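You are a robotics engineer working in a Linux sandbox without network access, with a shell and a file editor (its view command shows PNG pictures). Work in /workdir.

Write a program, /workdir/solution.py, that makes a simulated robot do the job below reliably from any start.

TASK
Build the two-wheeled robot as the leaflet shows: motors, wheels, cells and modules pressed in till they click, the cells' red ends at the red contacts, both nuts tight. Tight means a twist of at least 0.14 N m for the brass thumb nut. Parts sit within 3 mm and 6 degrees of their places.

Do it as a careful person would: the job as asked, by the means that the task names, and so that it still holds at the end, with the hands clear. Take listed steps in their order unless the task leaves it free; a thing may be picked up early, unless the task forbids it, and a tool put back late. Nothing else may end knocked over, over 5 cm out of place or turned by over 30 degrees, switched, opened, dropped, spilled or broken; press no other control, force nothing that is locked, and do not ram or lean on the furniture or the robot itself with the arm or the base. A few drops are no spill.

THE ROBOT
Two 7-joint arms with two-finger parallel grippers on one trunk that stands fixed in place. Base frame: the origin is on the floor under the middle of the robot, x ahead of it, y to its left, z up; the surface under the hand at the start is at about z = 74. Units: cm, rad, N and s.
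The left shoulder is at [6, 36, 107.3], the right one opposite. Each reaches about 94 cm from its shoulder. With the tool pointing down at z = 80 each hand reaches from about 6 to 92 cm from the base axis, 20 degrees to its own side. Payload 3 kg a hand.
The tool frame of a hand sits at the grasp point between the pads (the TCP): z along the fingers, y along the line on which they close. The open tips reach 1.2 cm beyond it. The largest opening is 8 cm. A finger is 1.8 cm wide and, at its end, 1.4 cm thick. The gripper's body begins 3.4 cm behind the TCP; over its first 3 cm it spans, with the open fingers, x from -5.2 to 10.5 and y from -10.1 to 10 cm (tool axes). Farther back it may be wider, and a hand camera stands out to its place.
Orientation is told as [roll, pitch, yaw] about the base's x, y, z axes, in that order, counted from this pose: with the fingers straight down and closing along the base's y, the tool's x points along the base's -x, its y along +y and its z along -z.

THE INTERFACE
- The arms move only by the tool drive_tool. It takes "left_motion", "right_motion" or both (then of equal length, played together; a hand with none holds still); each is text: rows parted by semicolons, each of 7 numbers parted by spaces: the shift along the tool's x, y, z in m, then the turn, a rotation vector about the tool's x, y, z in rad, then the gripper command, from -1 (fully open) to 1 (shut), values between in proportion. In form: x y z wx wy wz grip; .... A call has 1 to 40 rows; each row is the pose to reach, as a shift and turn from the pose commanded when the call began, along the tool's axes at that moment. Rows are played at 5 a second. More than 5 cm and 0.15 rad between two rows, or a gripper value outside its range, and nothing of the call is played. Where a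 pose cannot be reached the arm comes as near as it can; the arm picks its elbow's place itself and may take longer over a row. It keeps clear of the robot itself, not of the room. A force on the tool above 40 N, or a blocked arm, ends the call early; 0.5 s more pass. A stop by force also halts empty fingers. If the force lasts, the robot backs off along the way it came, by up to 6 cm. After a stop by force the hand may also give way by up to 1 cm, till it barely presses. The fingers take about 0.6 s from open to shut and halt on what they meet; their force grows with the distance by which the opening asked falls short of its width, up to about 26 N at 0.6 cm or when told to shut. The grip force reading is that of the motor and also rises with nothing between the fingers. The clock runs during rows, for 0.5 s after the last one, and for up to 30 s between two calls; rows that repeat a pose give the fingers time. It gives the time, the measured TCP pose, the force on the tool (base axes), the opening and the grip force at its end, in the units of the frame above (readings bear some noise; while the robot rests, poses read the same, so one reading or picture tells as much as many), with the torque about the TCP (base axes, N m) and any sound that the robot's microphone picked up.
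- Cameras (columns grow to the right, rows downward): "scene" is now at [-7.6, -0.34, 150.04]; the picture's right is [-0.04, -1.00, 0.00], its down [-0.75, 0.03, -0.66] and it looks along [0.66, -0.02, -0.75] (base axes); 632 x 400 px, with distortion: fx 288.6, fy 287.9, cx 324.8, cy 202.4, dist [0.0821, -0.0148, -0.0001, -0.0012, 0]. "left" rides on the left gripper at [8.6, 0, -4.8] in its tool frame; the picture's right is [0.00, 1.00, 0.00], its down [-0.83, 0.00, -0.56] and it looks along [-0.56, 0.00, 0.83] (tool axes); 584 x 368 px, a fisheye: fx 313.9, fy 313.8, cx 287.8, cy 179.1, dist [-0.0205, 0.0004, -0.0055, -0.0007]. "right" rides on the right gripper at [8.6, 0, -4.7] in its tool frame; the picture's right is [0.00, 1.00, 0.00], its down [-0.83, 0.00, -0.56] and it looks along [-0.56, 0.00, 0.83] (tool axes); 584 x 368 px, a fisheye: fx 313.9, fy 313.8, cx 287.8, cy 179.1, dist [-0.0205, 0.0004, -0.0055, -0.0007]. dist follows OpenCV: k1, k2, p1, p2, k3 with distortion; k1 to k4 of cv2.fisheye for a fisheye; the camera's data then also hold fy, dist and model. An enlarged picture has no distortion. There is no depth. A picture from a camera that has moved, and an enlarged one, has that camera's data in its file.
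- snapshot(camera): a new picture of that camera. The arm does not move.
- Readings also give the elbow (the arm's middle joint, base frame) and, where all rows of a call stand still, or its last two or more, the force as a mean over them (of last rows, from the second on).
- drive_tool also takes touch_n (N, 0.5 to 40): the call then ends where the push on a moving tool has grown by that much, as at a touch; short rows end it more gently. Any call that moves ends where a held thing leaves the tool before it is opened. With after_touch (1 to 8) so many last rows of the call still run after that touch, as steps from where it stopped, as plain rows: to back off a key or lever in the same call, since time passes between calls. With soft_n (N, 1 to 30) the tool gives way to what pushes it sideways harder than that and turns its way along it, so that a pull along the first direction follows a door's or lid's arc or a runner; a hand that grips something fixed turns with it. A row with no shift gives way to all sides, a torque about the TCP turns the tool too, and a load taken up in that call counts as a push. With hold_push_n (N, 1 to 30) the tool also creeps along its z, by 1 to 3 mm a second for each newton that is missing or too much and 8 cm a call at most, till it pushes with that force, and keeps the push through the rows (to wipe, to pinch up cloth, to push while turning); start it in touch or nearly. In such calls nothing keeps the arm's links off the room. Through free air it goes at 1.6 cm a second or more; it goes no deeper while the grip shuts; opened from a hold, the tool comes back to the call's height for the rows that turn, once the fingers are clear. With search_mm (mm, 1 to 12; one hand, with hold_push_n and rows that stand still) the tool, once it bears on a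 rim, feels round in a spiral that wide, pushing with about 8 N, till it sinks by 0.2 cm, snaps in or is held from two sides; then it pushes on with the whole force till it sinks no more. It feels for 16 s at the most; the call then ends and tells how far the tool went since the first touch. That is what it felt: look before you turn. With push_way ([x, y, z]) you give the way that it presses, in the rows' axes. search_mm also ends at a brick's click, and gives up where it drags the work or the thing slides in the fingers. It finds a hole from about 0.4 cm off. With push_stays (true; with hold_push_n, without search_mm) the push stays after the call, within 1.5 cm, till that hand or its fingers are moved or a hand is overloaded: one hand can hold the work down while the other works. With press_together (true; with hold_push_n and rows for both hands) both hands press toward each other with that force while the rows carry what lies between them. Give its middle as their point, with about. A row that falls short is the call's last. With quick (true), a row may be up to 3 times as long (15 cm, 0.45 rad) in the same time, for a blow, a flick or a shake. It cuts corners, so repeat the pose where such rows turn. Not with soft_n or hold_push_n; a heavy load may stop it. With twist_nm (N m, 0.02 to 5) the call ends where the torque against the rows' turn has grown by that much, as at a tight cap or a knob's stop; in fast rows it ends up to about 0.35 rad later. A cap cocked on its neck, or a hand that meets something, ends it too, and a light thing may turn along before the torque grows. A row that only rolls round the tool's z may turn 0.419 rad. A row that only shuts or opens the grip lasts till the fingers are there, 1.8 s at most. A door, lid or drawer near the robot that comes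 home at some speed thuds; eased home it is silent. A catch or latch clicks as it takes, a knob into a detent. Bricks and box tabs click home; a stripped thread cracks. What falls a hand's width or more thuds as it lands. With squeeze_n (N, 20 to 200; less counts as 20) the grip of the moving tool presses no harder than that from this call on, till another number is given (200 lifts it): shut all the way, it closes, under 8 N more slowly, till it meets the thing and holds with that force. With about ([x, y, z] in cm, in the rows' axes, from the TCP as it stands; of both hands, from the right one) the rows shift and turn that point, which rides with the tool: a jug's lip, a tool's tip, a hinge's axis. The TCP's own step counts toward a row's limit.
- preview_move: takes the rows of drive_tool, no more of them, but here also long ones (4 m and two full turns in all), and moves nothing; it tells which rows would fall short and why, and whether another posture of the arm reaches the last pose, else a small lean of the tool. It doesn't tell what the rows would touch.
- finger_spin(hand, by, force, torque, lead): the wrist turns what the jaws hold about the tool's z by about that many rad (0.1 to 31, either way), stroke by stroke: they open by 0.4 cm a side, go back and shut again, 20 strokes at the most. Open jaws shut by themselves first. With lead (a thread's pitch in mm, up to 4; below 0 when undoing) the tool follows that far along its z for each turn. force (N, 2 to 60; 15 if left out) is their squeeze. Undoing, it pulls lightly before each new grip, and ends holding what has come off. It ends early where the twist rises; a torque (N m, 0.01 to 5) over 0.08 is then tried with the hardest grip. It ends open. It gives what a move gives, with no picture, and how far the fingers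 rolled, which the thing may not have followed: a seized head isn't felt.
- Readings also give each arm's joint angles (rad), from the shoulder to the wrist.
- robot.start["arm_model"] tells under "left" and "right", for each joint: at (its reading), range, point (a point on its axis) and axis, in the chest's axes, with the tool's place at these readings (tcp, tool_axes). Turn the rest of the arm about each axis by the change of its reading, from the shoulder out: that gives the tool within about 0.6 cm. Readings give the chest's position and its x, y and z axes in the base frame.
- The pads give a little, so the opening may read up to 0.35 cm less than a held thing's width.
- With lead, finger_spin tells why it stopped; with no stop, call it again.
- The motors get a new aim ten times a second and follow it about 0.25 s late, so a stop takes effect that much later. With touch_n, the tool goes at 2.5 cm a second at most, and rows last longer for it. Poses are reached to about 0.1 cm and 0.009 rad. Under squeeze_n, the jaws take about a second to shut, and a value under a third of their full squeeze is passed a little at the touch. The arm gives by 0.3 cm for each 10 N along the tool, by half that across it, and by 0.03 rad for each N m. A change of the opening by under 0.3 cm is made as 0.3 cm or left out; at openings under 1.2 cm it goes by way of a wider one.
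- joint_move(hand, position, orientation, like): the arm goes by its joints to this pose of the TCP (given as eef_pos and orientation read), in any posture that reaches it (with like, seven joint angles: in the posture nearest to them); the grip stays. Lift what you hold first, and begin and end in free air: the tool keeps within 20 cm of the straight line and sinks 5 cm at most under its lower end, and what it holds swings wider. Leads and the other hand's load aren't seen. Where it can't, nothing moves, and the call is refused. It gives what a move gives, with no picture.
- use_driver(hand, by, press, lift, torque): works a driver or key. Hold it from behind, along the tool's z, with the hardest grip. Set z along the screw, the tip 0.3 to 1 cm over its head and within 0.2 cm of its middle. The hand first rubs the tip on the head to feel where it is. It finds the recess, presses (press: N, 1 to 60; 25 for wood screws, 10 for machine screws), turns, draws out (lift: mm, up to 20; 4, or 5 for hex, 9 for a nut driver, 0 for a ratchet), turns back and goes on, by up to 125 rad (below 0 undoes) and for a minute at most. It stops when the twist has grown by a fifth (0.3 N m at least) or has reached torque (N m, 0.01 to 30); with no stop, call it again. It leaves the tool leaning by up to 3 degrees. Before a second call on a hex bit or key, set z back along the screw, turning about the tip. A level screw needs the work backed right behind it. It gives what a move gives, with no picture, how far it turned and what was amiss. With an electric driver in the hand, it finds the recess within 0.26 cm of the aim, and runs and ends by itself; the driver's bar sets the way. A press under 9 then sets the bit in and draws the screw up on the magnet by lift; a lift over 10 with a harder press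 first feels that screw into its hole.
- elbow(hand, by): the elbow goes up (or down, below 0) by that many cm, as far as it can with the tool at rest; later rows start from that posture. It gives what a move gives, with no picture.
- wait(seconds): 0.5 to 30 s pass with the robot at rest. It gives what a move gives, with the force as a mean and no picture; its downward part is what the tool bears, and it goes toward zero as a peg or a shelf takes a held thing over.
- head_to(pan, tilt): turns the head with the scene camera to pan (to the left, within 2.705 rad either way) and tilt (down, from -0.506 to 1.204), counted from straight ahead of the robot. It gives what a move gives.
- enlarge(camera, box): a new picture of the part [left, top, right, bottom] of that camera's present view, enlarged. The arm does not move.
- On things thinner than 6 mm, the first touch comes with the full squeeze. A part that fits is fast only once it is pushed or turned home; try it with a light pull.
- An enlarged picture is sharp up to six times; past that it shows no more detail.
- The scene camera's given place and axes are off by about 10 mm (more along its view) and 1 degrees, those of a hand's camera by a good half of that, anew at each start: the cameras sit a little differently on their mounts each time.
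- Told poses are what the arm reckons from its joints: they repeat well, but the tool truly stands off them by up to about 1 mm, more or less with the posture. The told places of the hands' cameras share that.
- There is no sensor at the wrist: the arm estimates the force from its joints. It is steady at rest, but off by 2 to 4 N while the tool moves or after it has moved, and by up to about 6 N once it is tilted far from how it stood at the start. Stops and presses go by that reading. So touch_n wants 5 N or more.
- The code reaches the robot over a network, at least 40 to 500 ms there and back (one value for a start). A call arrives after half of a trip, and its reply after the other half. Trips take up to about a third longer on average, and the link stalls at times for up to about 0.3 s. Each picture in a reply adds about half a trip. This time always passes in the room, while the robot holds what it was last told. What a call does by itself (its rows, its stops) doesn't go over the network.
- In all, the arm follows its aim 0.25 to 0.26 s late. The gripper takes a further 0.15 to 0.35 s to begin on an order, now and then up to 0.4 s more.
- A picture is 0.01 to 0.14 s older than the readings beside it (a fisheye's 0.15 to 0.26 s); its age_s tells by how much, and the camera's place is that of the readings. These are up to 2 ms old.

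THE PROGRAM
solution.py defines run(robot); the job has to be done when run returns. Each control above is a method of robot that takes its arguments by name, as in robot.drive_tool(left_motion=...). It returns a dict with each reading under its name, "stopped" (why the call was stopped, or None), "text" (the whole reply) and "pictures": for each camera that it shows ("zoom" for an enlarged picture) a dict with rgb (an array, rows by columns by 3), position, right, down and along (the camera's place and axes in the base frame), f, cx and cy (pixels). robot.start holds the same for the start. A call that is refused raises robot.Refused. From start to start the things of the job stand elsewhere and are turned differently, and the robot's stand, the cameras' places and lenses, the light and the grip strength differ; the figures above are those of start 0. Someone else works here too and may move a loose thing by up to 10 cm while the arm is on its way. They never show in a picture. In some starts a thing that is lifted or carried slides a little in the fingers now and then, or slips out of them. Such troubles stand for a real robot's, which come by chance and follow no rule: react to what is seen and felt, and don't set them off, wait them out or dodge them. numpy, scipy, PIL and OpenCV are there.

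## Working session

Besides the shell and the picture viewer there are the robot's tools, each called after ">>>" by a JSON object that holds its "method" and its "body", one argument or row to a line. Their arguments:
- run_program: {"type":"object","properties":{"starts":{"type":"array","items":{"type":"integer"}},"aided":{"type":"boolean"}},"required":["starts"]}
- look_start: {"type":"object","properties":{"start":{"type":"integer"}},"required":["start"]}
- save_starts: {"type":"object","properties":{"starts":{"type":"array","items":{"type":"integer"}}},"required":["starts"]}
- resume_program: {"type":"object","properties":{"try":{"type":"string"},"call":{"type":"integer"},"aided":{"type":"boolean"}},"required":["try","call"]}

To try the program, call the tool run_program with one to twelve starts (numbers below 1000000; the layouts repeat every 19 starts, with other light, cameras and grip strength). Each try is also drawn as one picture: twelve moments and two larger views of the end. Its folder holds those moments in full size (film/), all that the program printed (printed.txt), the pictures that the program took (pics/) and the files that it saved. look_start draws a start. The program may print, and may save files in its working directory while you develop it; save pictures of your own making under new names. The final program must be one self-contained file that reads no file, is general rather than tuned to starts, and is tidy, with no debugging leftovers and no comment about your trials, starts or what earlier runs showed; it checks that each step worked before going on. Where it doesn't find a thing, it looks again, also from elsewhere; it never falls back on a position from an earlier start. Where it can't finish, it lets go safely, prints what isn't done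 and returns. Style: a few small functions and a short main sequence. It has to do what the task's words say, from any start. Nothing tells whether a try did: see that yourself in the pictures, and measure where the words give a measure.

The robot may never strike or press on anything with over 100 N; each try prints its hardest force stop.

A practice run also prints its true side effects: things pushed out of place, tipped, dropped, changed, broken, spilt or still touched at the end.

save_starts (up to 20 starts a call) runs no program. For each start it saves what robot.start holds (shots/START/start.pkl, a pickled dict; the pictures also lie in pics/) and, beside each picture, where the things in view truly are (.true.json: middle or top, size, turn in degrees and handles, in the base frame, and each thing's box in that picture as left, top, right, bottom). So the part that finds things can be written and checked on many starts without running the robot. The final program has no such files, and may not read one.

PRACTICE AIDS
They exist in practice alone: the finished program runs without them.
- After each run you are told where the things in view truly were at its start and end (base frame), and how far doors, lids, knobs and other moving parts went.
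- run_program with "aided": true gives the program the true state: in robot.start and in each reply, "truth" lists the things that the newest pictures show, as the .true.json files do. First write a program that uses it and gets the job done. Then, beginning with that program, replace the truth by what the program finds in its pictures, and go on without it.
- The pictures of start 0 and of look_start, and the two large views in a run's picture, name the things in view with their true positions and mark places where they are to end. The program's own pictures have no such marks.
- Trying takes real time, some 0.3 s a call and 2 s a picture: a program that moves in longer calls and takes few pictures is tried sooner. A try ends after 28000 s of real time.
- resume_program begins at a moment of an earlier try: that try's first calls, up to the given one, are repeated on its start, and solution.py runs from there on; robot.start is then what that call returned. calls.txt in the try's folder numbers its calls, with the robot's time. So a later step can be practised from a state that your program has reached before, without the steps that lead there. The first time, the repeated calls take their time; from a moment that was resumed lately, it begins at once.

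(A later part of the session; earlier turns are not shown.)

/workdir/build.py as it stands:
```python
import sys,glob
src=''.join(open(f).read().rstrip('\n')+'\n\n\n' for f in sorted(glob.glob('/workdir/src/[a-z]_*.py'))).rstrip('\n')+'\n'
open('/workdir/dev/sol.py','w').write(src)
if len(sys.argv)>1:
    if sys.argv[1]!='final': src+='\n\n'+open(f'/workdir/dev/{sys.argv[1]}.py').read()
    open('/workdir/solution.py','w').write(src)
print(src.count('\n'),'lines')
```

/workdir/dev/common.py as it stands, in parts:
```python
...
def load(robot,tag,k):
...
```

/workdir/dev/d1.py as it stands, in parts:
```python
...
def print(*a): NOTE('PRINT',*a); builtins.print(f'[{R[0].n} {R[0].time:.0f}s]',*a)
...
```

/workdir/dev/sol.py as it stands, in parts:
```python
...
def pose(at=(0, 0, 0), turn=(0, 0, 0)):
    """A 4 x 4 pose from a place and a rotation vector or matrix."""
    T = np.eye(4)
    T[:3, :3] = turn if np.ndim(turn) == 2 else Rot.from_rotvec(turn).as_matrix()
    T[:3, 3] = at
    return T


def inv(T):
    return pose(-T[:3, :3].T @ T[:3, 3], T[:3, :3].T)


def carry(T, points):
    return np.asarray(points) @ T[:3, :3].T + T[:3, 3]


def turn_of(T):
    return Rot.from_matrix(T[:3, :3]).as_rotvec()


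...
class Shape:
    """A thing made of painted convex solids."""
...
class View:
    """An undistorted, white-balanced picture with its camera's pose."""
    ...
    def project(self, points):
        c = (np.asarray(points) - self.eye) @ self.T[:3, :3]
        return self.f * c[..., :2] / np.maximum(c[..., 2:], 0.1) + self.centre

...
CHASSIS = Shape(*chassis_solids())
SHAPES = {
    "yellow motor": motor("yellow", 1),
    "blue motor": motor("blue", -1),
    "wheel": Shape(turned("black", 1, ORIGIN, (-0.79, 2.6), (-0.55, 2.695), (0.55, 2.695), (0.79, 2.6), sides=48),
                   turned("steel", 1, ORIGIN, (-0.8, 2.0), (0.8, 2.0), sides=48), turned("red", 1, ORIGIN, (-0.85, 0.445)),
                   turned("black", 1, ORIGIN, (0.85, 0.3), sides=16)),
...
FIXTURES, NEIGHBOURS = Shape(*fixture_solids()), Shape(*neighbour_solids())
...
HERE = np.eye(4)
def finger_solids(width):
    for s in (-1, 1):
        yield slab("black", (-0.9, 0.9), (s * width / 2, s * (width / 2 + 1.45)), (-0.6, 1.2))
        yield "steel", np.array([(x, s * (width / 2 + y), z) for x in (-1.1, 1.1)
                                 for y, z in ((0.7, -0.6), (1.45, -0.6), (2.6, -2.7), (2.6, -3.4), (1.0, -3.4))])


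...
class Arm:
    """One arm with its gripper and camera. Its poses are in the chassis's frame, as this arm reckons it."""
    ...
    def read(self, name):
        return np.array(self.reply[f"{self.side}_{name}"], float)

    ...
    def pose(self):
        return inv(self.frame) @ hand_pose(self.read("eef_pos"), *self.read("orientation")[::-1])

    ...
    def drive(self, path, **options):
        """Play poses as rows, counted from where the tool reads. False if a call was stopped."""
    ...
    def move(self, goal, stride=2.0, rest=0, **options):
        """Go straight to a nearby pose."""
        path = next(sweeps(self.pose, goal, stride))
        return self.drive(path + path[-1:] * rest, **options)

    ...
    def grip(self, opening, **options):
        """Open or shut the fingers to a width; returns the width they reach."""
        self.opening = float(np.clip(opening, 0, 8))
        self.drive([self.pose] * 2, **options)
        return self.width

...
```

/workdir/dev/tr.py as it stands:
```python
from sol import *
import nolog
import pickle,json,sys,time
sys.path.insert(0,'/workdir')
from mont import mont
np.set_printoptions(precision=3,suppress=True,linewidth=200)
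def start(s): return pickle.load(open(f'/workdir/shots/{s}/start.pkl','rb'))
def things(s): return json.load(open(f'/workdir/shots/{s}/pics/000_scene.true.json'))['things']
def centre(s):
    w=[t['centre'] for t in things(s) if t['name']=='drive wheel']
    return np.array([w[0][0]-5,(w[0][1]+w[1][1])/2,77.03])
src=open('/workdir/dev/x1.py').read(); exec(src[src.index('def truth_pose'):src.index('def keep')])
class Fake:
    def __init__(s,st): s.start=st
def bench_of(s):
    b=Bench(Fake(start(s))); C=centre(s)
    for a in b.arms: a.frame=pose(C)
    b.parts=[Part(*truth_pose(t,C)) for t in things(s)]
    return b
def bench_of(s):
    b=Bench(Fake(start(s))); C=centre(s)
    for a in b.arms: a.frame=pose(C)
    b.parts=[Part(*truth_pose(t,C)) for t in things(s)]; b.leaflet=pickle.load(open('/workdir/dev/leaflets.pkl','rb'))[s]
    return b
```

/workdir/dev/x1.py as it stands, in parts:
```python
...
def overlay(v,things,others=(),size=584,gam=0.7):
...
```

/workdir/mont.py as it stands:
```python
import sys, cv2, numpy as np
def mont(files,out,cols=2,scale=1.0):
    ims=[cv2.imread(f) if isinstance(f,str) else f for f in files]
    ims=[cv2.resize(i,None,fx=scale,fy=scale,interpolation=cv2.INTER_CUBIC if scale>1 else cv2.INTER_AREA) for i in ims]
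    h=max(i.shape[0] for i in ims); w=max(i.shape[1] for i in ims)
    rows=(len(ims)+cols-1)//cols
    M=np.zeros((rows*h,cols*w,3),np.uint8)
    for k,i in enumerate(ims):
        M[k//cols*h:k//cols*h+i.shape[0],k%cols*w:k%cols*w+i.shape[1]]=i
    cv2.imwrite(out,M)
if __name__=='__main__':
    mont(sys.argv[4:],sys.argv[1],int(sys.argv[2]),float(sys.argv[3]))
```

```bash
cd /workdir; cat > dev/p2.py <<'EOF'
import pickle
def run(robot):
    np.set_printoptions(precision=3,suppress=True,linewidth=200)
    S=pickle.load(open('/workdir/runs/016_start1/st_9.pkl','rb'))
    robot.start=dict(robot.start); robot.start['arm_model']=S['model']; robot.start['pictures']={s:a['lens'] for s,a in zip(('left','right'),S['arms'])}
    a=Arm(robot,'left'); a.opening=a.width; T=a.pose
    for shut in (0,1):
      for nm in (0.1,0.15,0.2,0.25,0.3,0.4):
        out=[]
        for k in range(3):
            if shut: a.grip(0)
            P=a.pose
            a.drive([P@pose(turn=(0,0,0.04*i)) for i in range(1,16)],twist_nm=nm)
            out.append((bool(a.reply['stopped']),round(float(turn_of(inv(P)@a.pose)[2]),2),a.read('ft_torque')[2],a.reply.get('heard')))
            if shut: a.grip(3.0)
            a.move(T)
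        print(shut,nm,out)
EOF
python build.py p2
```

```text
1445 lines
```

>>> {"method": "resume_program", "body": {
  "try": "016_start1",
  "call": 316,
  "aided": true
}}

```text
start 1: the program ran to its end; ended at 890 s after 108 calls; force stops 0; side effects: none; picture: runs/020_start1/film.png
truly, at the start (base frame, cm): tall spacer middle [42.9, 23.2, 75.4], turned 43.0 degrees; tall spacer middle [76.2, 0.3, 75.4], turned -68.0 degrees; carrier deck middle [70.5, -26.8, 75.7], turned -84.0 degrees; yellow drive motor middle [49.3, 12.1, 75.1], turned 50.0 degrees; drive wheel middle [66.5, 14.0, 77.0], turned 90.0 degrees; blue drive motor middle [40.3, -7.0, 75.1], turned 69.0 degrees; drive wheel middle [66.5, -16.0, 77.0], turned 90.0 degrees; long battery cell middle [39.9, 11.9, 74.9], turned 2.0 degrees; long battery cell middle [57.3, 23.5, 75.2], turned -90.0 degrees; brass thumb nut middle [73.5, 8.8, 74.8], turned -177.0 degrees; brass thumb nut middle [61.6, 26.1, 74.8], turned -156.0 degrees; buzzer module middle [77.9, -4.5, 74.9], turned -45.0 degrees; main controller module middle [60.3, -41.3, 74.6], turned 28.0 degrees; motor driver module middle [51.5, -32.4, 75.0], turned -118.0 degrees; screen module middle [47.4, -8.7, 74.6], turned 104.0 degrees; distance sensor middle [58.7, 15.0, 74.8], turned -29.0 degrees
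truly, at the end (base frame, cm): carrier deck middle [59.3, -1.0, 80.4], turned -91.0 degrees; drive wheel middle [57.5, 4.6, 78.2], turned 176.0 degrees; blue drive motor middle [59.6, -4.4, 78.2], turned -90.0 degrees; drive wheel middle [57.5, -6.5, 78.2], turned 179.0 degrees; long battery cell middle [64.7, -1.0, 78.0], turned -90.0 degrees; long battery cell middle [67.8, -1.0, 78.0], turned -90.0 degrees; brass thumb nut middle [73.5, 8.8, 74.8], turned -177.0 degrees; brass thumb nut middle [56.6, -1.0, 80.9], turned -167.0 degrees; buzzer module middle [77.9, -4.5, 74.9], turned -45.0 degrees; main controller module middle [60.3, -41.3, 74.6], turned 28.0 degrees; motor driver module middle [51.5, -32.4, 75.0], turned -118.0 degrees; screen module middle [47.4, -8.7, 74.6], turned 104.0 degrees; distance sensor middle [58.7, 15.0, 74.8], turned -29.0 degrees; robot chassis middle [61.0, -1.0, 78.2], turned -90.0 degrees; motor carton middle [60.0, -65.5, 75.0], turned -91.0 degrees; spares box left front ear middle [53.1, -68.6, 74.1], turned to -0.0 degrees (shut 90.0, open 0.0)
truly, parts that move: spares box left front ear turns from 90 (shut) to 0 (open) degrees: -0 at the start, -0 to -0 on the way, -0 at the end
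0 0.1 [(True, 0.3, np.float64(0.07), None), (True, 0.48, np.float64(0.03), None), (False, 0.61, np.float64(0.05), None)]
0 0.15 [(False, 0.61, np.float64(0.13), None), (False, 0.6, np.float64(0.1), None), (False, 0.61, np.float64(0.02), None)]
0 0.2 [(False, 0.6, np.float64(0.08), None), (False, 0.6, np.float64(0.02), None), (False, 0.6, np.float64(0.05), None)]
0 0.25 [(False, 0.6, np.float64(0.04), None), (False, 0.6, np.float64(0.06), None), (False, 0.6, np.float64(0.02), None)]
0 0.3 [(False, 0.61, np.float64(0.0), None), (False, 0.6, np.float64(0.06), None), (False, 0.6, np.float64(0.1), None)]
0 0.4 [(False, 0.6, np.float64(0.09), None), (False, 0.6, np.float64(0.08), None), (False, 0.6, np.float64(0.07), None)]
1 0.1 [(True, 0.0, np.float64(0.08), None), (True, 0.01, np.float64(0.0), None), (True, 0.01, np.float64(0.0), None)]
1 0.15 [(True, 0.09, np.float64(0.05), None), (True, 0.02, np.float64(0.12), None), (True, 0.02, np.float64(0.03), None)]
1 0.2 [(True, 0.18, np.float64(0.0), None), (True, 0.21, np.float64(0.03), None), (True, 0.18, np.float64(0.03), None)]
1 0.25 [(True, 0.17, np.float64(0.01), None), (False, 0.6, np.float64(0.17), None), (False, 0.59, np.float64(0.06), None)]
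1 0.3 [(True, 0.18, np.float64(-0.02), None), (True, 0.31, np.float64(0.12), None), (False, 0.6, np.float64(0.16), None)]
1 0.4 [(False, 0.6, np.float64(0.21), None), (False, 0.59, np.float64(0.13), None), (False, 0.59, np.float64(0.17), None)]
```

```bash
cd /workdir; grep -n "def overlay" -A22 dev/x1.py; grep -n "def truth_pose" -A26 dev/x1.py; cat dev/sv.py dev/nolog.py; awk '/STEP 6/,/PRINT/' runs/016_start2/log.txt | cut -c1-250; awk '/STEP 7/,/no hand/' runs/016_start7/log.txt | cut -c1-250
```

```text
13:def overlay(v,things,others=(),size=584,gam=0.7):
14-    img=(255*np.clip(v.rgb/1.35,0,1)**gam).astype('uint8')[:,:,::-1].copy()
15-    for k,(sh,T) in enumerate(things):
16-        m=outline(v,sh,T,list(others)+things[:k]+things[k+1:],1200)
17-        if len(m['places'])==0: continue
18-        f=find_edges(v,T,m,5); _,w,_=edge_terms(v,T,m,f,1.0)
19-        for p,ww in zip(v.project(carry(T,m['places'])),w):
20-            cv2.circle(img,(int(p[0]*16),int(p[1]*16)),12,(0,255,0) if ww>0.45 else (255,0,255),-1,cv2.LINE_AA,4)
21-    return img
22-def keep(name,v,things,others=()):
23-    PICS.append((name,v,[T for _,T in things])); cv2.imwrite(f'o{len(PICS):02d}_{name}.png',overlay(v,things,others))
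24-def viewpoint(arm,point,yaw,pitch,distance):
25-    T=hand_pose((0,0,0),yaw,pitch); cam=T@arm.camera
26-    return shifted(T,np.asarray(point)-cam[:3,2]*distance-cam[:3,3])
27-def calibrate(arm):
28-    sights=[]; T=HERE
29-    for yaw,pitch in [(0,0.1),(-arm.sign*0.9,-0.2),(-arm.sign*1.8,0),(arm.sign*0.9,-0.1)]:
30-        arm.go(viewpoint(arm,(0,0,0),yaw,pitch,25),rest=1)
31-        v=arm.look((0,0,0),11)
32-        g=np.array([(x,y,TABLE) for x in np.linspace(-11,12,24) for y in (-10,-8.5,-7,7,8.5,10)]); px=v.project(g); px=px[v.shows(px)]
33-        v.rgb*=arm.white.astype('float32'); arm.white=np.median(v.colours(px[None])[0],0)/PAINT['mat']; v.rgb/=arm.white.astype('float32')
34-        T,seen,F=fit(CHASSIS,HERE,[v],(1,1,1,.02,.02,.02),reach=1.0); T,seen,F=fit(CHASSIS,T,[v],(1,1,1,.02,.02,.02),reach=0.2)
35-        print('cal',T[:3,3],round(seen,2),arm.white); sights.append((v.T,inv(v.T)@T,F))
5:def truth_pose(t,C):
6-    n=t['name']; yaw=np.radians(t['yaw']+90); c=np.array(t['centre'])-C
7-    key={'yellow drive motor':'yellow motor','blue drive motor':'blue motor','drive wheel':'wheel','long battery cell':'cell','tall spacer':'spacer','carrier deck':'deck','brass thumb nut':'nut','screen module':'screen','motor driver module':'driver','buzzer module':'buzzer','distance sensor':'sensor','main controller module':'controller'}[n]
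8-    if key=='wheel': return key,pose(c,(0,0,0 if c[1]<0 else np.pi))
9-    if key=='cell': return key,pose(c,(0,0,yaw))
10-    if key=='deck': return key,pose(c-(0,0,0.22),(0,0,yaw))
11-    if key=='sensor': return key,pose((c[0],c[1],TABLE+0.68),(0,0,yaw))@pose(turn=(0,-np.pi/2,0))@pose((0,0,-1.45))
12-    return key,pose((c[0],c[1],TABLE),(0,0,yaw))
13-def overlay(v,things,others=(),size=584,gam=0.7):
14-    img=(255*np.clip(v.rgb/1.35,0,1)**gam).astype('uint8')[:,:,::-1].copy()
15-    for k,(sh,T) in enumerate(things):
16-        m=outline(v,sh,T,list(others)+things[:k]+things[k+1:],1200)
17-        if len(m['places'])==0: continue
18-        f=find_edges(v,T,m,5); _,w,_=edge_terms(v,T,m,f,1.0)
19-        for p,ww in zip(v.project(carry(T,m['places'])),w):
20-            cv2.circle(img,(int(p[0]*16),int(p[1]*16)),12,(0,255,0) if ww>0.45 else (255,0,255),-1,cv2.LINE_AA,4)
21-    return img
22-def keep(name,v,things,others=()):
23-    PICS.append((name,v,[T for _,T in things])); cv2.imwrite(f'o{len(PICS):02d}_{name}.png',overlay(v,things,others))
24-def viewpoint(arm,point,yaw,pitch,distance):
25-    T=hand_pose((0,0,0),yaw,pitch); cam=T@arm.camera
26-    return shifted(T,np.asarray(point)-cam[:3,2]*distance-cam[:3,3])
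27-def calibrate(arm):
28-    sights=[]; T=HERE
29-    for yaw,pitch in [(0,0.1),(-arm.sign*0.9,-0.2),(-arm.sign*1.8,0),(arm.sign*0.9,-0.1)]:
30-        arm.go(viewpoint(arm,(0,0,0),yaw,pitch,25),rest=1)
31-        v=arm.look((0,0,0),11)
from tr import *
import glob
def capture(run,s): return pickle.load(open(f'/workdir/runs/{int(run):03d}_start{s}/views.pkl','rb'))
def view_from(d): return View(d|dict(cx=d['c'][0],cy=d['c'][1]),d['T'],d['white'])
def img_of(v,gam=0.8): return (255*np.clip(v.rgb/1.35,0,1)**gam).astype('uint8')[:,:,::-1].copy()
def lighting(v):
    t=tint(cv2.resize(v.rgb,None,fx=0.25,fy=0.25,interpolation=cv2.INTER_AREA)); sc=v.f/4/max(v.eye[2]-TABLE,1)
    G=TINTS[[MAT,PAINTS.index('table')]]
    d=t[...,None,:]-G; k=np.linalg.norm(d[...,1:],axis=-1).argmin(-1); d=np.take_along_axis(d,k[...,None,None],-2)[...,0,:]
    w0=np.exp(-0.5*(d[...,1:]**2).sum(-1)/0.04**2); L=np.zeros(t.shape[:2],'float32')
    for sp in (0.3,0.12):
        w=w0*np.exp(-0.5*((d[...,0]-L)/sp)**2)
        L=cv2.GaussianBlur(w*d[...,0],(0,0),1.5*sc)/(cv2.GaussianBlur(w,(0,0),1.5*sc)+1e-3)
    return cv2.resize(L,tuple(v.size)),d,w,k
import sol
for n in ('NOTE','LOG','ALTERNATIVES','FOUND','PLANNED'): setattr(sol,n,lambda *a:None)
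[246 441s] STEP 6 spacer at call 246
[246 441s] plan spacer [-22.96  26.31  -1.63] left cost -0.4 direct w 1.4 gap 0.6 leans 0 0
[248 450s]   sight spacer [-0.01  0.03 -0.04 -0.02  0.04 -0.  ] 0.64
[258 463s]      fit spacer [-0.07 -0.1   0.02 -0.04 -0.03  0.  ] 0.4
[258 463s]      fit spacer [-0.06 -0.1   0.04 -0.71 -1.02  0.02] 0.4
[258 463s]      fit chassis [-0.02  0.01  0.06  0.02 -0.15  0.22] 0.61
[263 472s]       {'touch_n': 8} pos [61.61, -0.87, 80.55] F [2.2, 0.3, 2.1] w 1.32 |  | 
[266 475s]      fit spacer [-0.01 -0.05 -0.01 -0.06  0.07 -0.  ] 0.5
[266 475s]      fit spacer [ 0.21 -0.48 -0.27 -3.7  -2.02 -0.14] 0.63
[266 475s]      fit chassis [-0.01 -0.    0.02  0.06 -0.13  0.18] 0.63
[266 475s] check spacer [ 0.22 -0.46 -0.28 -3.76 -1.9  -0.33] 0.63 clicks 0
[266 475s] PRINT spacer: it does not sit in its place
[262 457s] STEP 7 spacer at call 262
[262 457s] plan spacer [17.61  6.07 -1.63] left cost 1.5 direct w 1.4 gap 0.6 leans 10 10
[264 464s]   sight spacer [ 0.05 -0.12 -0.08 -0.   -0.14 -0.  ] 0.58
[272 475s]      fit spacer [-0.02  0.15  0.01 -0.04 -0.08  0.01] 0.57
[272 475s]      fit spacer [ -0.13   0.01   0.1  -11.15   9.09   0.26] 0.66
[272 475s]      fit chassis [-0.06 -0.01 -0.   -0.    0.02 -0.03] 0.62
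[277 480s]      fit spacer [ 0.02  0.01  0.02  0.03  0.02 -0.01] 0.65
[277 480s]      fit spacer [ 0.06  0.05 -0.02 -1.1  -0.39  0.05] 0.58
[277 480s]      fit chassis [-0.06 -0.01  0.01 -0.01  0.02  0.01] 0.58
[282 488s]       {'touch_n': 8} pos [61.85, -1.46, 82.9] F [-0.8, -0.8, -2.8] w 1.29 | touch10 | 
[283 498s]       {'hold_push_n': 10, 'search_mm': 3} pos [62.02, -1.32, 82.29] F [-0.7, -0.3, -3.6] w 1.29 | stopped in row 10 (left hand): it sank and bears again, or is held from two sides; the commanded pose is now the measured one | the left tool
[284 499s]       {'touch_n': 5} pos [62.04, -1.33, 82.28] F [-0.2, 0.3, -3.4] w 1.29 | touch3 | 
[285 500s] PRINT spacer: it does not go in
[287 504s]      fit spacer [-0.09 -0.06 -0.02  0.06  0.04 -0.02] 0.64
[287 504s]      fit spacer [-0.22 -0.05 -0.01  1.18  0.94  0.01] 0.63
[289 507s]       {'touch_n': 6} pos [78.33, 5.14, 76.92] F [-0.7, 0.1, 1.2] w 1.29 |  | 
[293 513s]    cand spacer [17.57  6.06 -1.63] up 1.00 seen 0.77 q 1.86 whole 1.00
[293 513s] plan spacer [17.57  6.06 -1.63] left cost 2.5 direct w 1.4 gap 0.6 leans 10 10
[295 519s]   sight spacer [ 0.1  -0.1  -0.07 -0.01 -0.15 -0.  ] 0.59
[309 541s]      fit spacer [-0.14  0.06  0.02 -0.02 -0.06  0.01] 0.52
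[309 541s]      fit spacer [-0.17  0.08 -0.   -0.42 -1.17  0.1 ] 0.56
[309 541s]      fit chassis [ 0.01 -0.07  0.03  0.05 -0.02  0.02] 0.63
[314 546s]      fit spacer [ 0.02  0.07  0.05 -0.03 -0.01  0.  ] 0.51
[314 546s]      fit spacer [ 0.02  0.08  0.05  0.3  -0.85 -0.1 ] 0.54
[314 546s]      fit chassis [ 0.01 -0.06  0.06  0.09 -0.04  0.04] 0.64
[319 555s]       {'touch_n': 8} pos [62.59, -1.04, 80.49] F [-0.3, -1.1, -0.9] w 1.25 |  | 
[322 558s]      fit spacer [-0.03  0.04 -0.04  0.06 -0.02 -0.  ] 0.6
[322 558s]      fit spacer [-0.2   0.18 -0.13  1.    1.45 -0.34] 0.69
[322 558s]      fit chassis [-0.02 -0.03 -0.01  0.03  0.   -0.03] 0.55
[322 558s] check spacer [-0.18  0.21 -0.12  0.96  1.45 -0.31] 0.69 clicks 0
[322 558s] PRINT spacer: it does not sit in its place
[350 617s]    alt spacer [(-180, 1.3, 0.36), (0, 1.4, 0.43)]
[350 617s]    cand spacer [-14.19 -11.01  -2.34] up 0.00 seen 0.43 q 0.48 whole 0.79
[353 624s]    alt spacer [(174, 3.6, 0.36), (-2, 3.4, 0.34)]
[353 624s]    cand spacer [43.   24.37 -2.33] up -0.00 seen 0.36 q 1.23 whole 0.97
[356 630s]    alt spacer [(-176, 3.6, 0.45), (3, 3.6, 0.46)]
[356 630s]    cand spacer [ 41.36 -24.77  -2.34] up 0.00 seen 0.46 q 1.21 whole 0.95
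[356 630s]    alt spacer [(-179, 2.1, 0.71), (1, 2.0, 0.73)]
[356 630s]    cand spacer [ 43.2  -29.31  -2.33] up 0.00 seen 0.71 q 0.71 whole 0.26
[356 630s] PRINT spacer: no hand finds room to take it
```

```bash
cd /workdir/dev; cat >> tr.py <<'EOF'
def looks(run): return pickle.load(open(f'/workdir/runs/{run}/looks.pkl','rb'))
def view_of(run,L):
    import glob
    files=sorted(glob.glob(f'/workdir/runs/{run}/pics/*_zoom.png'),key=lambda f:int(f.split('/')[-1].split('_')[0]))
    all_=looks(run)['looks']; k=[l['call'] for l in all_].index(L['call']); f=files[len(files)-len(all_)+k]
    return View(dict(rgb=cv2.imread(f)[:,:,::-1],f=L['f'],cx=L['c'][0],cy=L['c'][1]),L['T'],L['white'])
def look_at(run,call):
    L=[l for l in looks(run)['looks'] if l['call']==call][0]; return L,view_of(run,L)
def things_at(L,but=None,base=True): return [(CHASSIS,HERE),(FIXTURES,HERE)][0 if base else 1:]+[(SHAPES[k],T) for i,(k,T,p) in enumerate(L['parts']) if i!=but]+[(Shape(*finger_solids(L['width'])),L['hand'])]
EOF
cat > t1.py <<'EOF'
from tr import *
ims=[]
for run,call in (('016_start2',266),('016_start7',272),('016_start7',322)):
    L,v=look_at(run,call); F=[f for f in looks(run)['fits'] if f['call']==call]
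    i=np.argmin([np.linalg.norm(T[:3,3]-F[0]['T'][:3,3])+100*(k!='spacer')+100*p for k,T,p in L['parts']])
    c=v.project(carry(F[0]['T'],(0,0,1.4))).astype(int)
    for f in F[:2]:
        im=overlay(v,[(SHAPES['spacer'],f['T'])],things_at(L,i)); ims.append(cv2.resize(im[max(0,c[1]-130):c[1]+130,max(0,c[0]-130):c[0]+130],(400,400),interpolation=cv2.INTER_CUBIC))
mont(ims[0::2]+ims[1::2],'/workdir/v/a.png',3)
EOF
python t1.py
```

```text
(no output)
```

View /workdir/v/a.png

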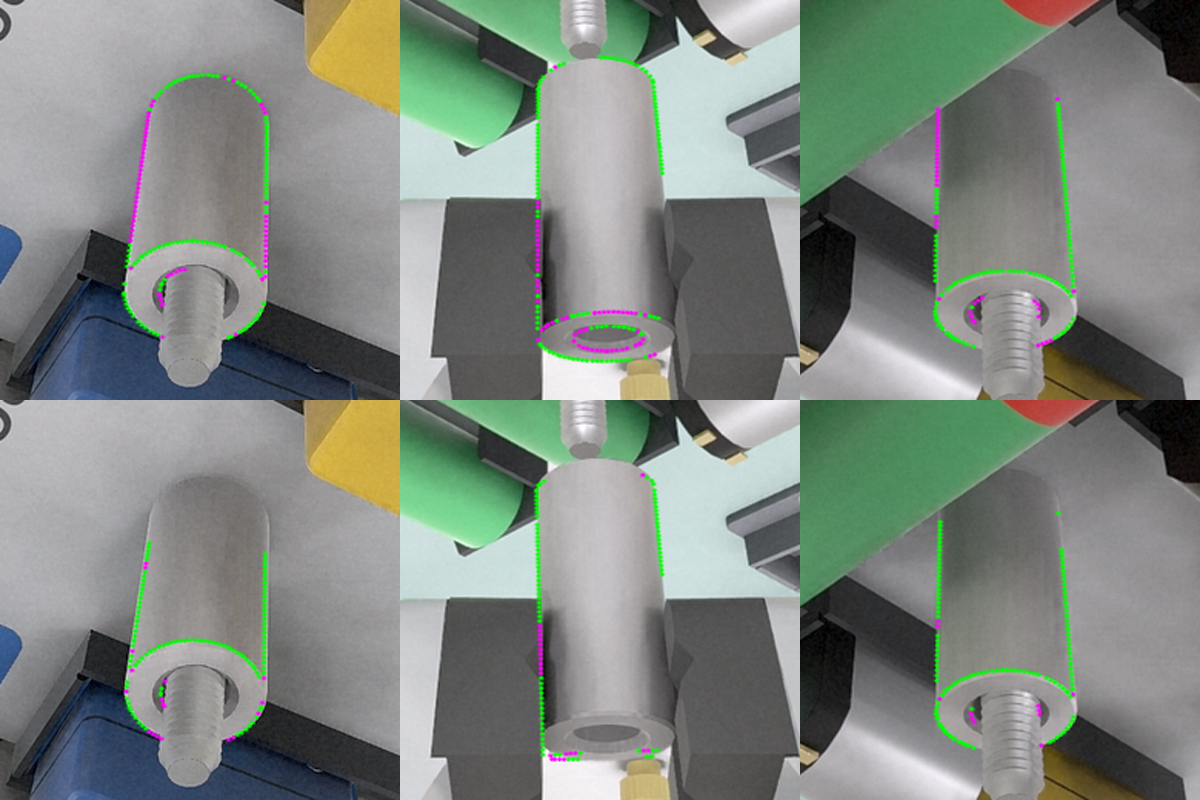

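```bash
cd /workdir; grep -B5 -A3 "held up\|finds no way\|gripped as meant" runs/016_start{2,7,9}/log.txt | cut -c1-260 | sed 's/runs.016_//; s/.log.txt//'
```

```text
start2-[146 261s] check wheel [-0.01 -0.08 -0.02 -0.09  0.15  0.14] 0.69 clicks 1
start2-[146 261s] STEP 4 cell at call 146
start2-[146 261s] plan cell [-27.48  13.46  -2.13] left cost -0.3 direct w 6.5 gap 0.6 leans 0 0
start2-[148 268s]   sight cell [-0.08 -0.02 -0.05 -0.02 -0.   -0.02] 0.79
start2-[154 279s]       {} pos [48.85, 7.95, 84.44] F [0.2, 1.8, 0.8] w 1.63 | stopped in row 10 (left hand): the held thing left the tool; the commanded pose is now the measured one | 
start2:[154 279s] PRINT cell: the left arm was held up
start2-[156 282s]      fit cell [-0.  0.  0. -0. -0. -0.] 0.04
start2-[156 282s]      fit cell [ 0.45  0.23  0.01 -0.64 -0.41 -0.76] 0.05
start2-[158 285s]       {'touch_n': 6} pos [38.87, 12.46, 76.11] F [0.0, 1.1, 1.2] w 0.0 |  | 
start2-[162 294s]    cand cell [-20.1   10.12  -2.12] up 1.00 seen 0.78 q 2.30 whole 1.00
start2-[162 294s] plan cell [-20.1   10.12  -2.12] left cost 0.8 direct w 6.5 gap 0.6 leans 0 0
start2-[164 302s]   sight cell [-0.01  0.01 -0.04 -0.02 -0.02  0.21] 0.77
start2:[171 312s] PRINT cell: the left arm finds no way
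start2-[173 314s]      fit cell [-0.06  0.05 -0.02  0.01  0.02  0.03] 0.73
start2-[173 314s]      fit cell [-0.06  0.05 -0.03 -0.09  0.12 -0.01] 0.73
start2-[175 318s]       {'touch_n': 6} pos [46.16, 8.99, 76.28] F [0.3, 0.6, 2.4] w 6.42 |  | 
--
start7-[136 252s]    alt wheel [(0, 36.9, 0.63), (180, 39.0, 0.68)]
start7-[136 252s]   sight wheel [  0.07  -0.12  -0.16  -0.    -0.08 177.94] 0.68
start7-[136 252s] plan wheel [ 5.13 14.87 -0.19] left cost 1.4 direct w 5.39 gap 0.6 leans 0 0
start7-[139 261s]    alt wheel [(180, 32.5, 0.67), (0, 32.1, 0.66)]
start7-[139 261s]   sight wheel [-0.02  0.07  0.04  0.34  0.01  0.14] 0.67
start7:[144 269s] PRINT wheel: the left arm finds no way
start7-[146 271s]      fit wheel [-0.05  0.02 -0.03  0.    0.   -0.01] 0.67
start7-[146 271s]      fit wheel [-0.05  0.02 -0.03 -0.07  0.11 -0.11] 0.66
start7-[148 275s]       {'touch_n': 6} pos [66.5, 14.37, 77.75] F [-0.6, 0.1, 1.3] w 5.28 |  | 
--
start7-[205 366s]      fit chassis [-0.04  0.01 -0.01  0.08 -0.01 -0.06] 0.56
start7-[205 366s] check cell [ 0.01  0.   -0.02  0.01  0.01 -0.1 ] 0.55 clicks 1
start7-[205 366s] STEP 5 cell at call 205
start7-[205 366s] plan cell [-8.83 24.6  -1.84] left cost 2.3 direct w 6.5 gap 0.6 leans 15 0
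start7-[207 370s]   sight cell [ 0.16 -0.12 -0.02 -0.02  0.01  0.13] 0.59
start7:[211 377s] PRINT cell: it was not gripped as meant
start7-[215 383s]    cand cell [-8.78 24.54 -1.84] up 1.00 seen 0.78 q 2.70 whole 1.00
start7-[215 383s] plan cell [-8.78 24.54 -1.84] left cost 2.2 direct w 6.5 gap 0.6 leans 0 0
start7-[217 387s]   sight cell [ 0.07 -0.07 -0.05 -0.05 -0.    0.09] 0.59
--
start9-[50 126s]    cand buzzer [10.87 -9.75 -2.13] up 1.00 seen 0.76 q 2.17 whole 1.00
start9-[50 126s] STEP 0 yellow motor at call 50
start9-[50 126s] plan yellow motor [-5.63 14.29 -1.94] left cost 6.0 relay w 6.5 gap 0.6 leans 0 0
start9-[53 136s]   sight yellow motor [-0.03 -0.04 -0.04 -0.    0.04 -0.7 ] 0.61
start9-[58 146s]       {} pos [47.73, -8.89, 80.23] F [1.0, -1.5, -0.5] w 0.0 | stopped in row 9 (left hand): the held thing left the tool; the commanded pose is now the measured one | 
start9:[58 146s] PRINT yellow motor: the left arm was held up
start9-[62 152s]    cand yellow motor [-16.2    3.69  -1.93] up 1.00 seen 0.73 q 2.26 whole 1.00
start9-[62 152s] plan yellow motor [-16.2    3.69  -1.93] right cost 0.6 direct w 1.9 gap 0.6 leans 0 0
start9-[65 164s]   sight yellow motor [-0.   -0.11 -0.05  0.23 -0.03  0.42] 0.68
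--
start9-[141 292s] check wheel [-0.01  0.11 -0.09  0.18 -0.02  0.01] 0.66 clicks 1
start9-[141 292s] STEP 3 wheel at call 141
start9-[141 292s] plan wheel [ 5.12 15.01 -0.05] left cost 1.9 direct w 5.39 gap 0.6 leans 0 0
start9-[144 303s]    alt wheel [(180, 36.4, 0.68), (0, 35.6, 0.63)]
start9-[144 303s]   sight wheel [-0.01 -0.09 -0.1  -0.32 -0.01 -1.08] 0.68
start9:[148 311s] PRINT wheel: the left arm finds no way
start9-[150 314s]      fit wheel [-0.02 -0.02  0.06  0.04  0.   -0.06] 0.67
start9-[150 314s]      fit wheel [-0.02 -0.02  0.07  0.53  0.13 -0.32] 0.67
start9-[152 317s]       {'touch_n': 6} pos [76.53, 9.33, 77.73] F [-1.6, -1.1, 3.7] w 5.32 |  | 
start9-[156 325s]    alt wheel [(1, 8.5, 0.74), (180, 8.8, 0.75)]
start9-[156 325s]    cand wheel [ 5.07 15.03  0.01] up 1.00 seen 0.75 q 0.58 whole 1.00
start9-[156 325s] plan wheel [ 5.07 15.03  0.01] left cost 2.4 direct w 5.39 gap 0.6 leans 0 0
start9-[158 331s]    alt wheel [(-180, 29.0, 0.63), (0, 28.6, 0.63)]
start9-[158 331s]   sight wheel [ 0.08 -0.01 -0.13  0.4   0.    0.33] 0.63
start9:[163 341s] PRINT wheel: the left arm finds no way
start9-[165 343s]      fit wheel [-0.01 -0.02 -0.   -0.    0.   -0.  ] 0.06
start9-[165 343s]      fit wheel [ 0.   -0.64  0.17 -8.41 -0.07 -0.68] 0.13
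start9-[167 347s]       {'touch_n': 6} pos [76.64, 9.45, 79.06] F [0.3, -1.2, -0.7] w 4.98 | touch4 | 
```

```bash
cd /workdir; cat > dev/p3.py <<'EOF'
import pickle
def run(robot):
    print(robot.start['text']); pickle.dump({k:v for k,v in robot.start.items() if k!='pictures'},open('reply.pkl','wb'))
    robot.snapshot(camera='left')
EOF
python build.py p3; python -c "
import pickle,numpy as np
S=pickle.load(open('runs/016_start7/st_3.pkl','rb')); print(np.array(S['model']['left']['range']))"; sed -n '/\[163 341s\]/,/\[189 /p' runs/016_start9/log.txt | cut -c1-200
```

```text
1432 lines
[[-2.86234  2.86234]
 [-1.72788  1.72788]
 [-2.86234  2.86234]
 [ 0.10472  3.03687]
 [-2.86234  2.86234]
 [-0.57596  3.12414]
 [-3.64774  2.07694]]
[163 341s] PRINT wheel: the left arm finds no way
[165 343s]      fit wheel [-0.01 -0.02 -0.   -0.    0.   -0.  ] 0.06
[165 343s]      fit wheel [ 0.   -0.64  0.17 -8.41 -0.07 -0.68] 0.13
[167 347s]       {'touch_n': 6} pos [76.64, 9.45, 79.06] F [0.3, -1.2, -0.7] w 4.98 | touch4 | 
[171 354s]    alt wheel [(2, 8.8, 0.7), (-179, 8.8, 0.71)]
[171 354s]    cand wheel [ 5.07 15.08 -0.02] up 1.00 seen 0.71 q 0.58 whole 1.00
[171 354s] plan wheel [ 5.07 15.08 -0.02] left cost 3.4 direct w 5.39 gap 0.6 leans 0 0
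[173 361s]    alt wheel [(-180, 35.3, 0.71), (0, 34.5, 0.65)]
[173 361s]   sight wheel [ 0.03 -0.09 -0.12 -0.29 -0.01 -0.9 ] 0.71
[180 373s]      fit wheel [ 0.02 -0.01  0.01  0.03  0.    0.01] 0.73
[180 373s]      fit wheel [ 0.02 -0.01  0.01  0.35  0.31  0.03] 0.73
[180 373s]      fit chassis [ 0.03  0.04  0.01  0.08 -0.03  0.  ] 0.68
[185 381s]       {'touch_n': 8} pos [67.6, 0.01, 79.0] F [0.0, -1.0, 0.2] w 5.32 | touch9 | 
[185 381s] short -0.028485524890976773
[186 384s]       {'touch_n': 22} pos [67.57, -0.14, 79.05] F [0.1, 0.0, -1.5] w 5.32 | touch9 | heard: snap
[189 387s]      fit wheel [ 0.06 -0.13 -0.06 -0.09  0.    0.01] 0.7
```

>>> {"method": "resume_program", "body": {
  "try": "016_start9",
  "call": 163
}}

```text
start 9: the program ran to its end; ended at 342 s after 1 calls; force stops 0; side effects: rv wheel left is still touched; picture: runs/021_start9/film.png
truly, at the start (base frame, cm): tall spacer middle [79.9, 24.5, 75.4], turned 50.0 degrees; tall spacer middle [72.9, 14.0, 75.4], turned 18.0 degrees; carrier deck middle [80.0, -31.5, 75.7], turned -90.0 degrees; yellow drive motor middle [65.1, 8.2, 75.1], turned -178.0 degrees; drive wheel middle [76.5, 9.0, 77.0], turned 90.0 degrees; blue drive motor middle [66.3, -17.5, 75.1], turned -25.0 degrees; drive wheel middle [76.5, -21.0, 77.0], turned 90.0 degrees; long battery cell middle [44.7, 7.0, 74.9], turned 109.0 degrees; long battery cell middle [67.3, 18.5, 75.2], turned -90.0 degrees; brass thumb nut middle [79.1, 2.4, 74.8], turned -145.0 degrees; brass thumb nut middle [78.2, 14.7, 74.8], turned 77.0 degrees; buzzer module middle [82.3, -15.8, 74.9], turned -119.0 degrees; main controller module middle [66.6, -28.5, 74.6], turned 67.0 degrees; motor driver module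 middle [75.2, -40.5, 75.0], turned -26.0 degrees; screen module middle [59.4, -28.0, 74.6], turned -14.0 degrees; distance sensor middle [52.7, -35.3, 74.8], turned 128.0 degrees
truly, at the end (base frame, cm): tall spacer middle [79.9, 24.5, 75.4], turned 50.0 degrees; tall spacer middle [72.9, 14.0, 75.4], turned 18.0 degrees; carrier deck middle [80.0, -31.5, 75.7], turned -90.0 degrees; yellow drive motor middle [69.6, -2.6, 78.2], turned -90.0 degrees; drive wheel middle [76.5, 9.0, 78.1], turned 0.0 degrees; blue drive motor middle [69.6, -9.4, 78.2], turned -90.0 degrees; drive wheel middle [67.5, -11.5, 78.2], turned 160.0 degrees; long battery cell middle [44.7, 7.0, 74.9], turned 109.0 degrees; long battery cell middle [67.3, 18.5, 75.2], turned -90.0 degrees; brass thumb nut middle [79.1, 2.4, 74.8], turned -145.0 degrees; brass thumb nut middle [78.2, 14.7, 74.8], turned 77.0 degrees; buzzer module middle [82.3, -15.8, 74.9], turned -119.0 degrees; main controller module middle [66.6, -28.5, 74.6], turned 67.0 degrees; motor driver module middle [75.2, -40.5, 75.0], turned -26.0 degrees; screen module middle [59.4, -28.0, 74.6], turned -14.0 degrees; distance sensor middle [52.7, -35.3, 74.8], turned 128.0 degrees
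time: 341.0
left_eef_pos: [76.59, 9.44, 80.23]
left_orientation: [0.003, -0.007, 1.569]
left_wrist_force: [-1.2, -2.3, -1.1]
left_ft_torque: [0.35, -0.16, -0.24]
left_grip_width: 4.98
left_gripper_force: 29.9
left_joint angles: [0.426, 1.004, -0.096, 1.213, 0.094, 0.935, 1.887]
left_elbow: [34.59, 23.9, 117.3]
right_eef_pos: [56.03, -50.03, 100.02]
right_orientation: [-0.002, -0.002, 0.004]
right_wrist_force: [-0.4, 0.4, 0.0]
right_ft_torque: [-0.09, -0.03, -0.06]
right_grip_width: 5.91
right_gripper_force: 0.0
right_joint angles: [0.188, 0.002, -0.461, 2.262, 0.0, 0.876, -0.276]
right_elbow: [13.99, -38.19, 138.91]
left joints allow a turn about the tool's z of: [5.934, -0.349]
chest position: [-0.01, 0.0, 107.32]
chest axes: [[1.0, 0.0, 0.0], [0.0, 1.0, 0.0], [0.0, 0.0, 1.0]]
head pan, tilt: [-0.002, 0.85]
```

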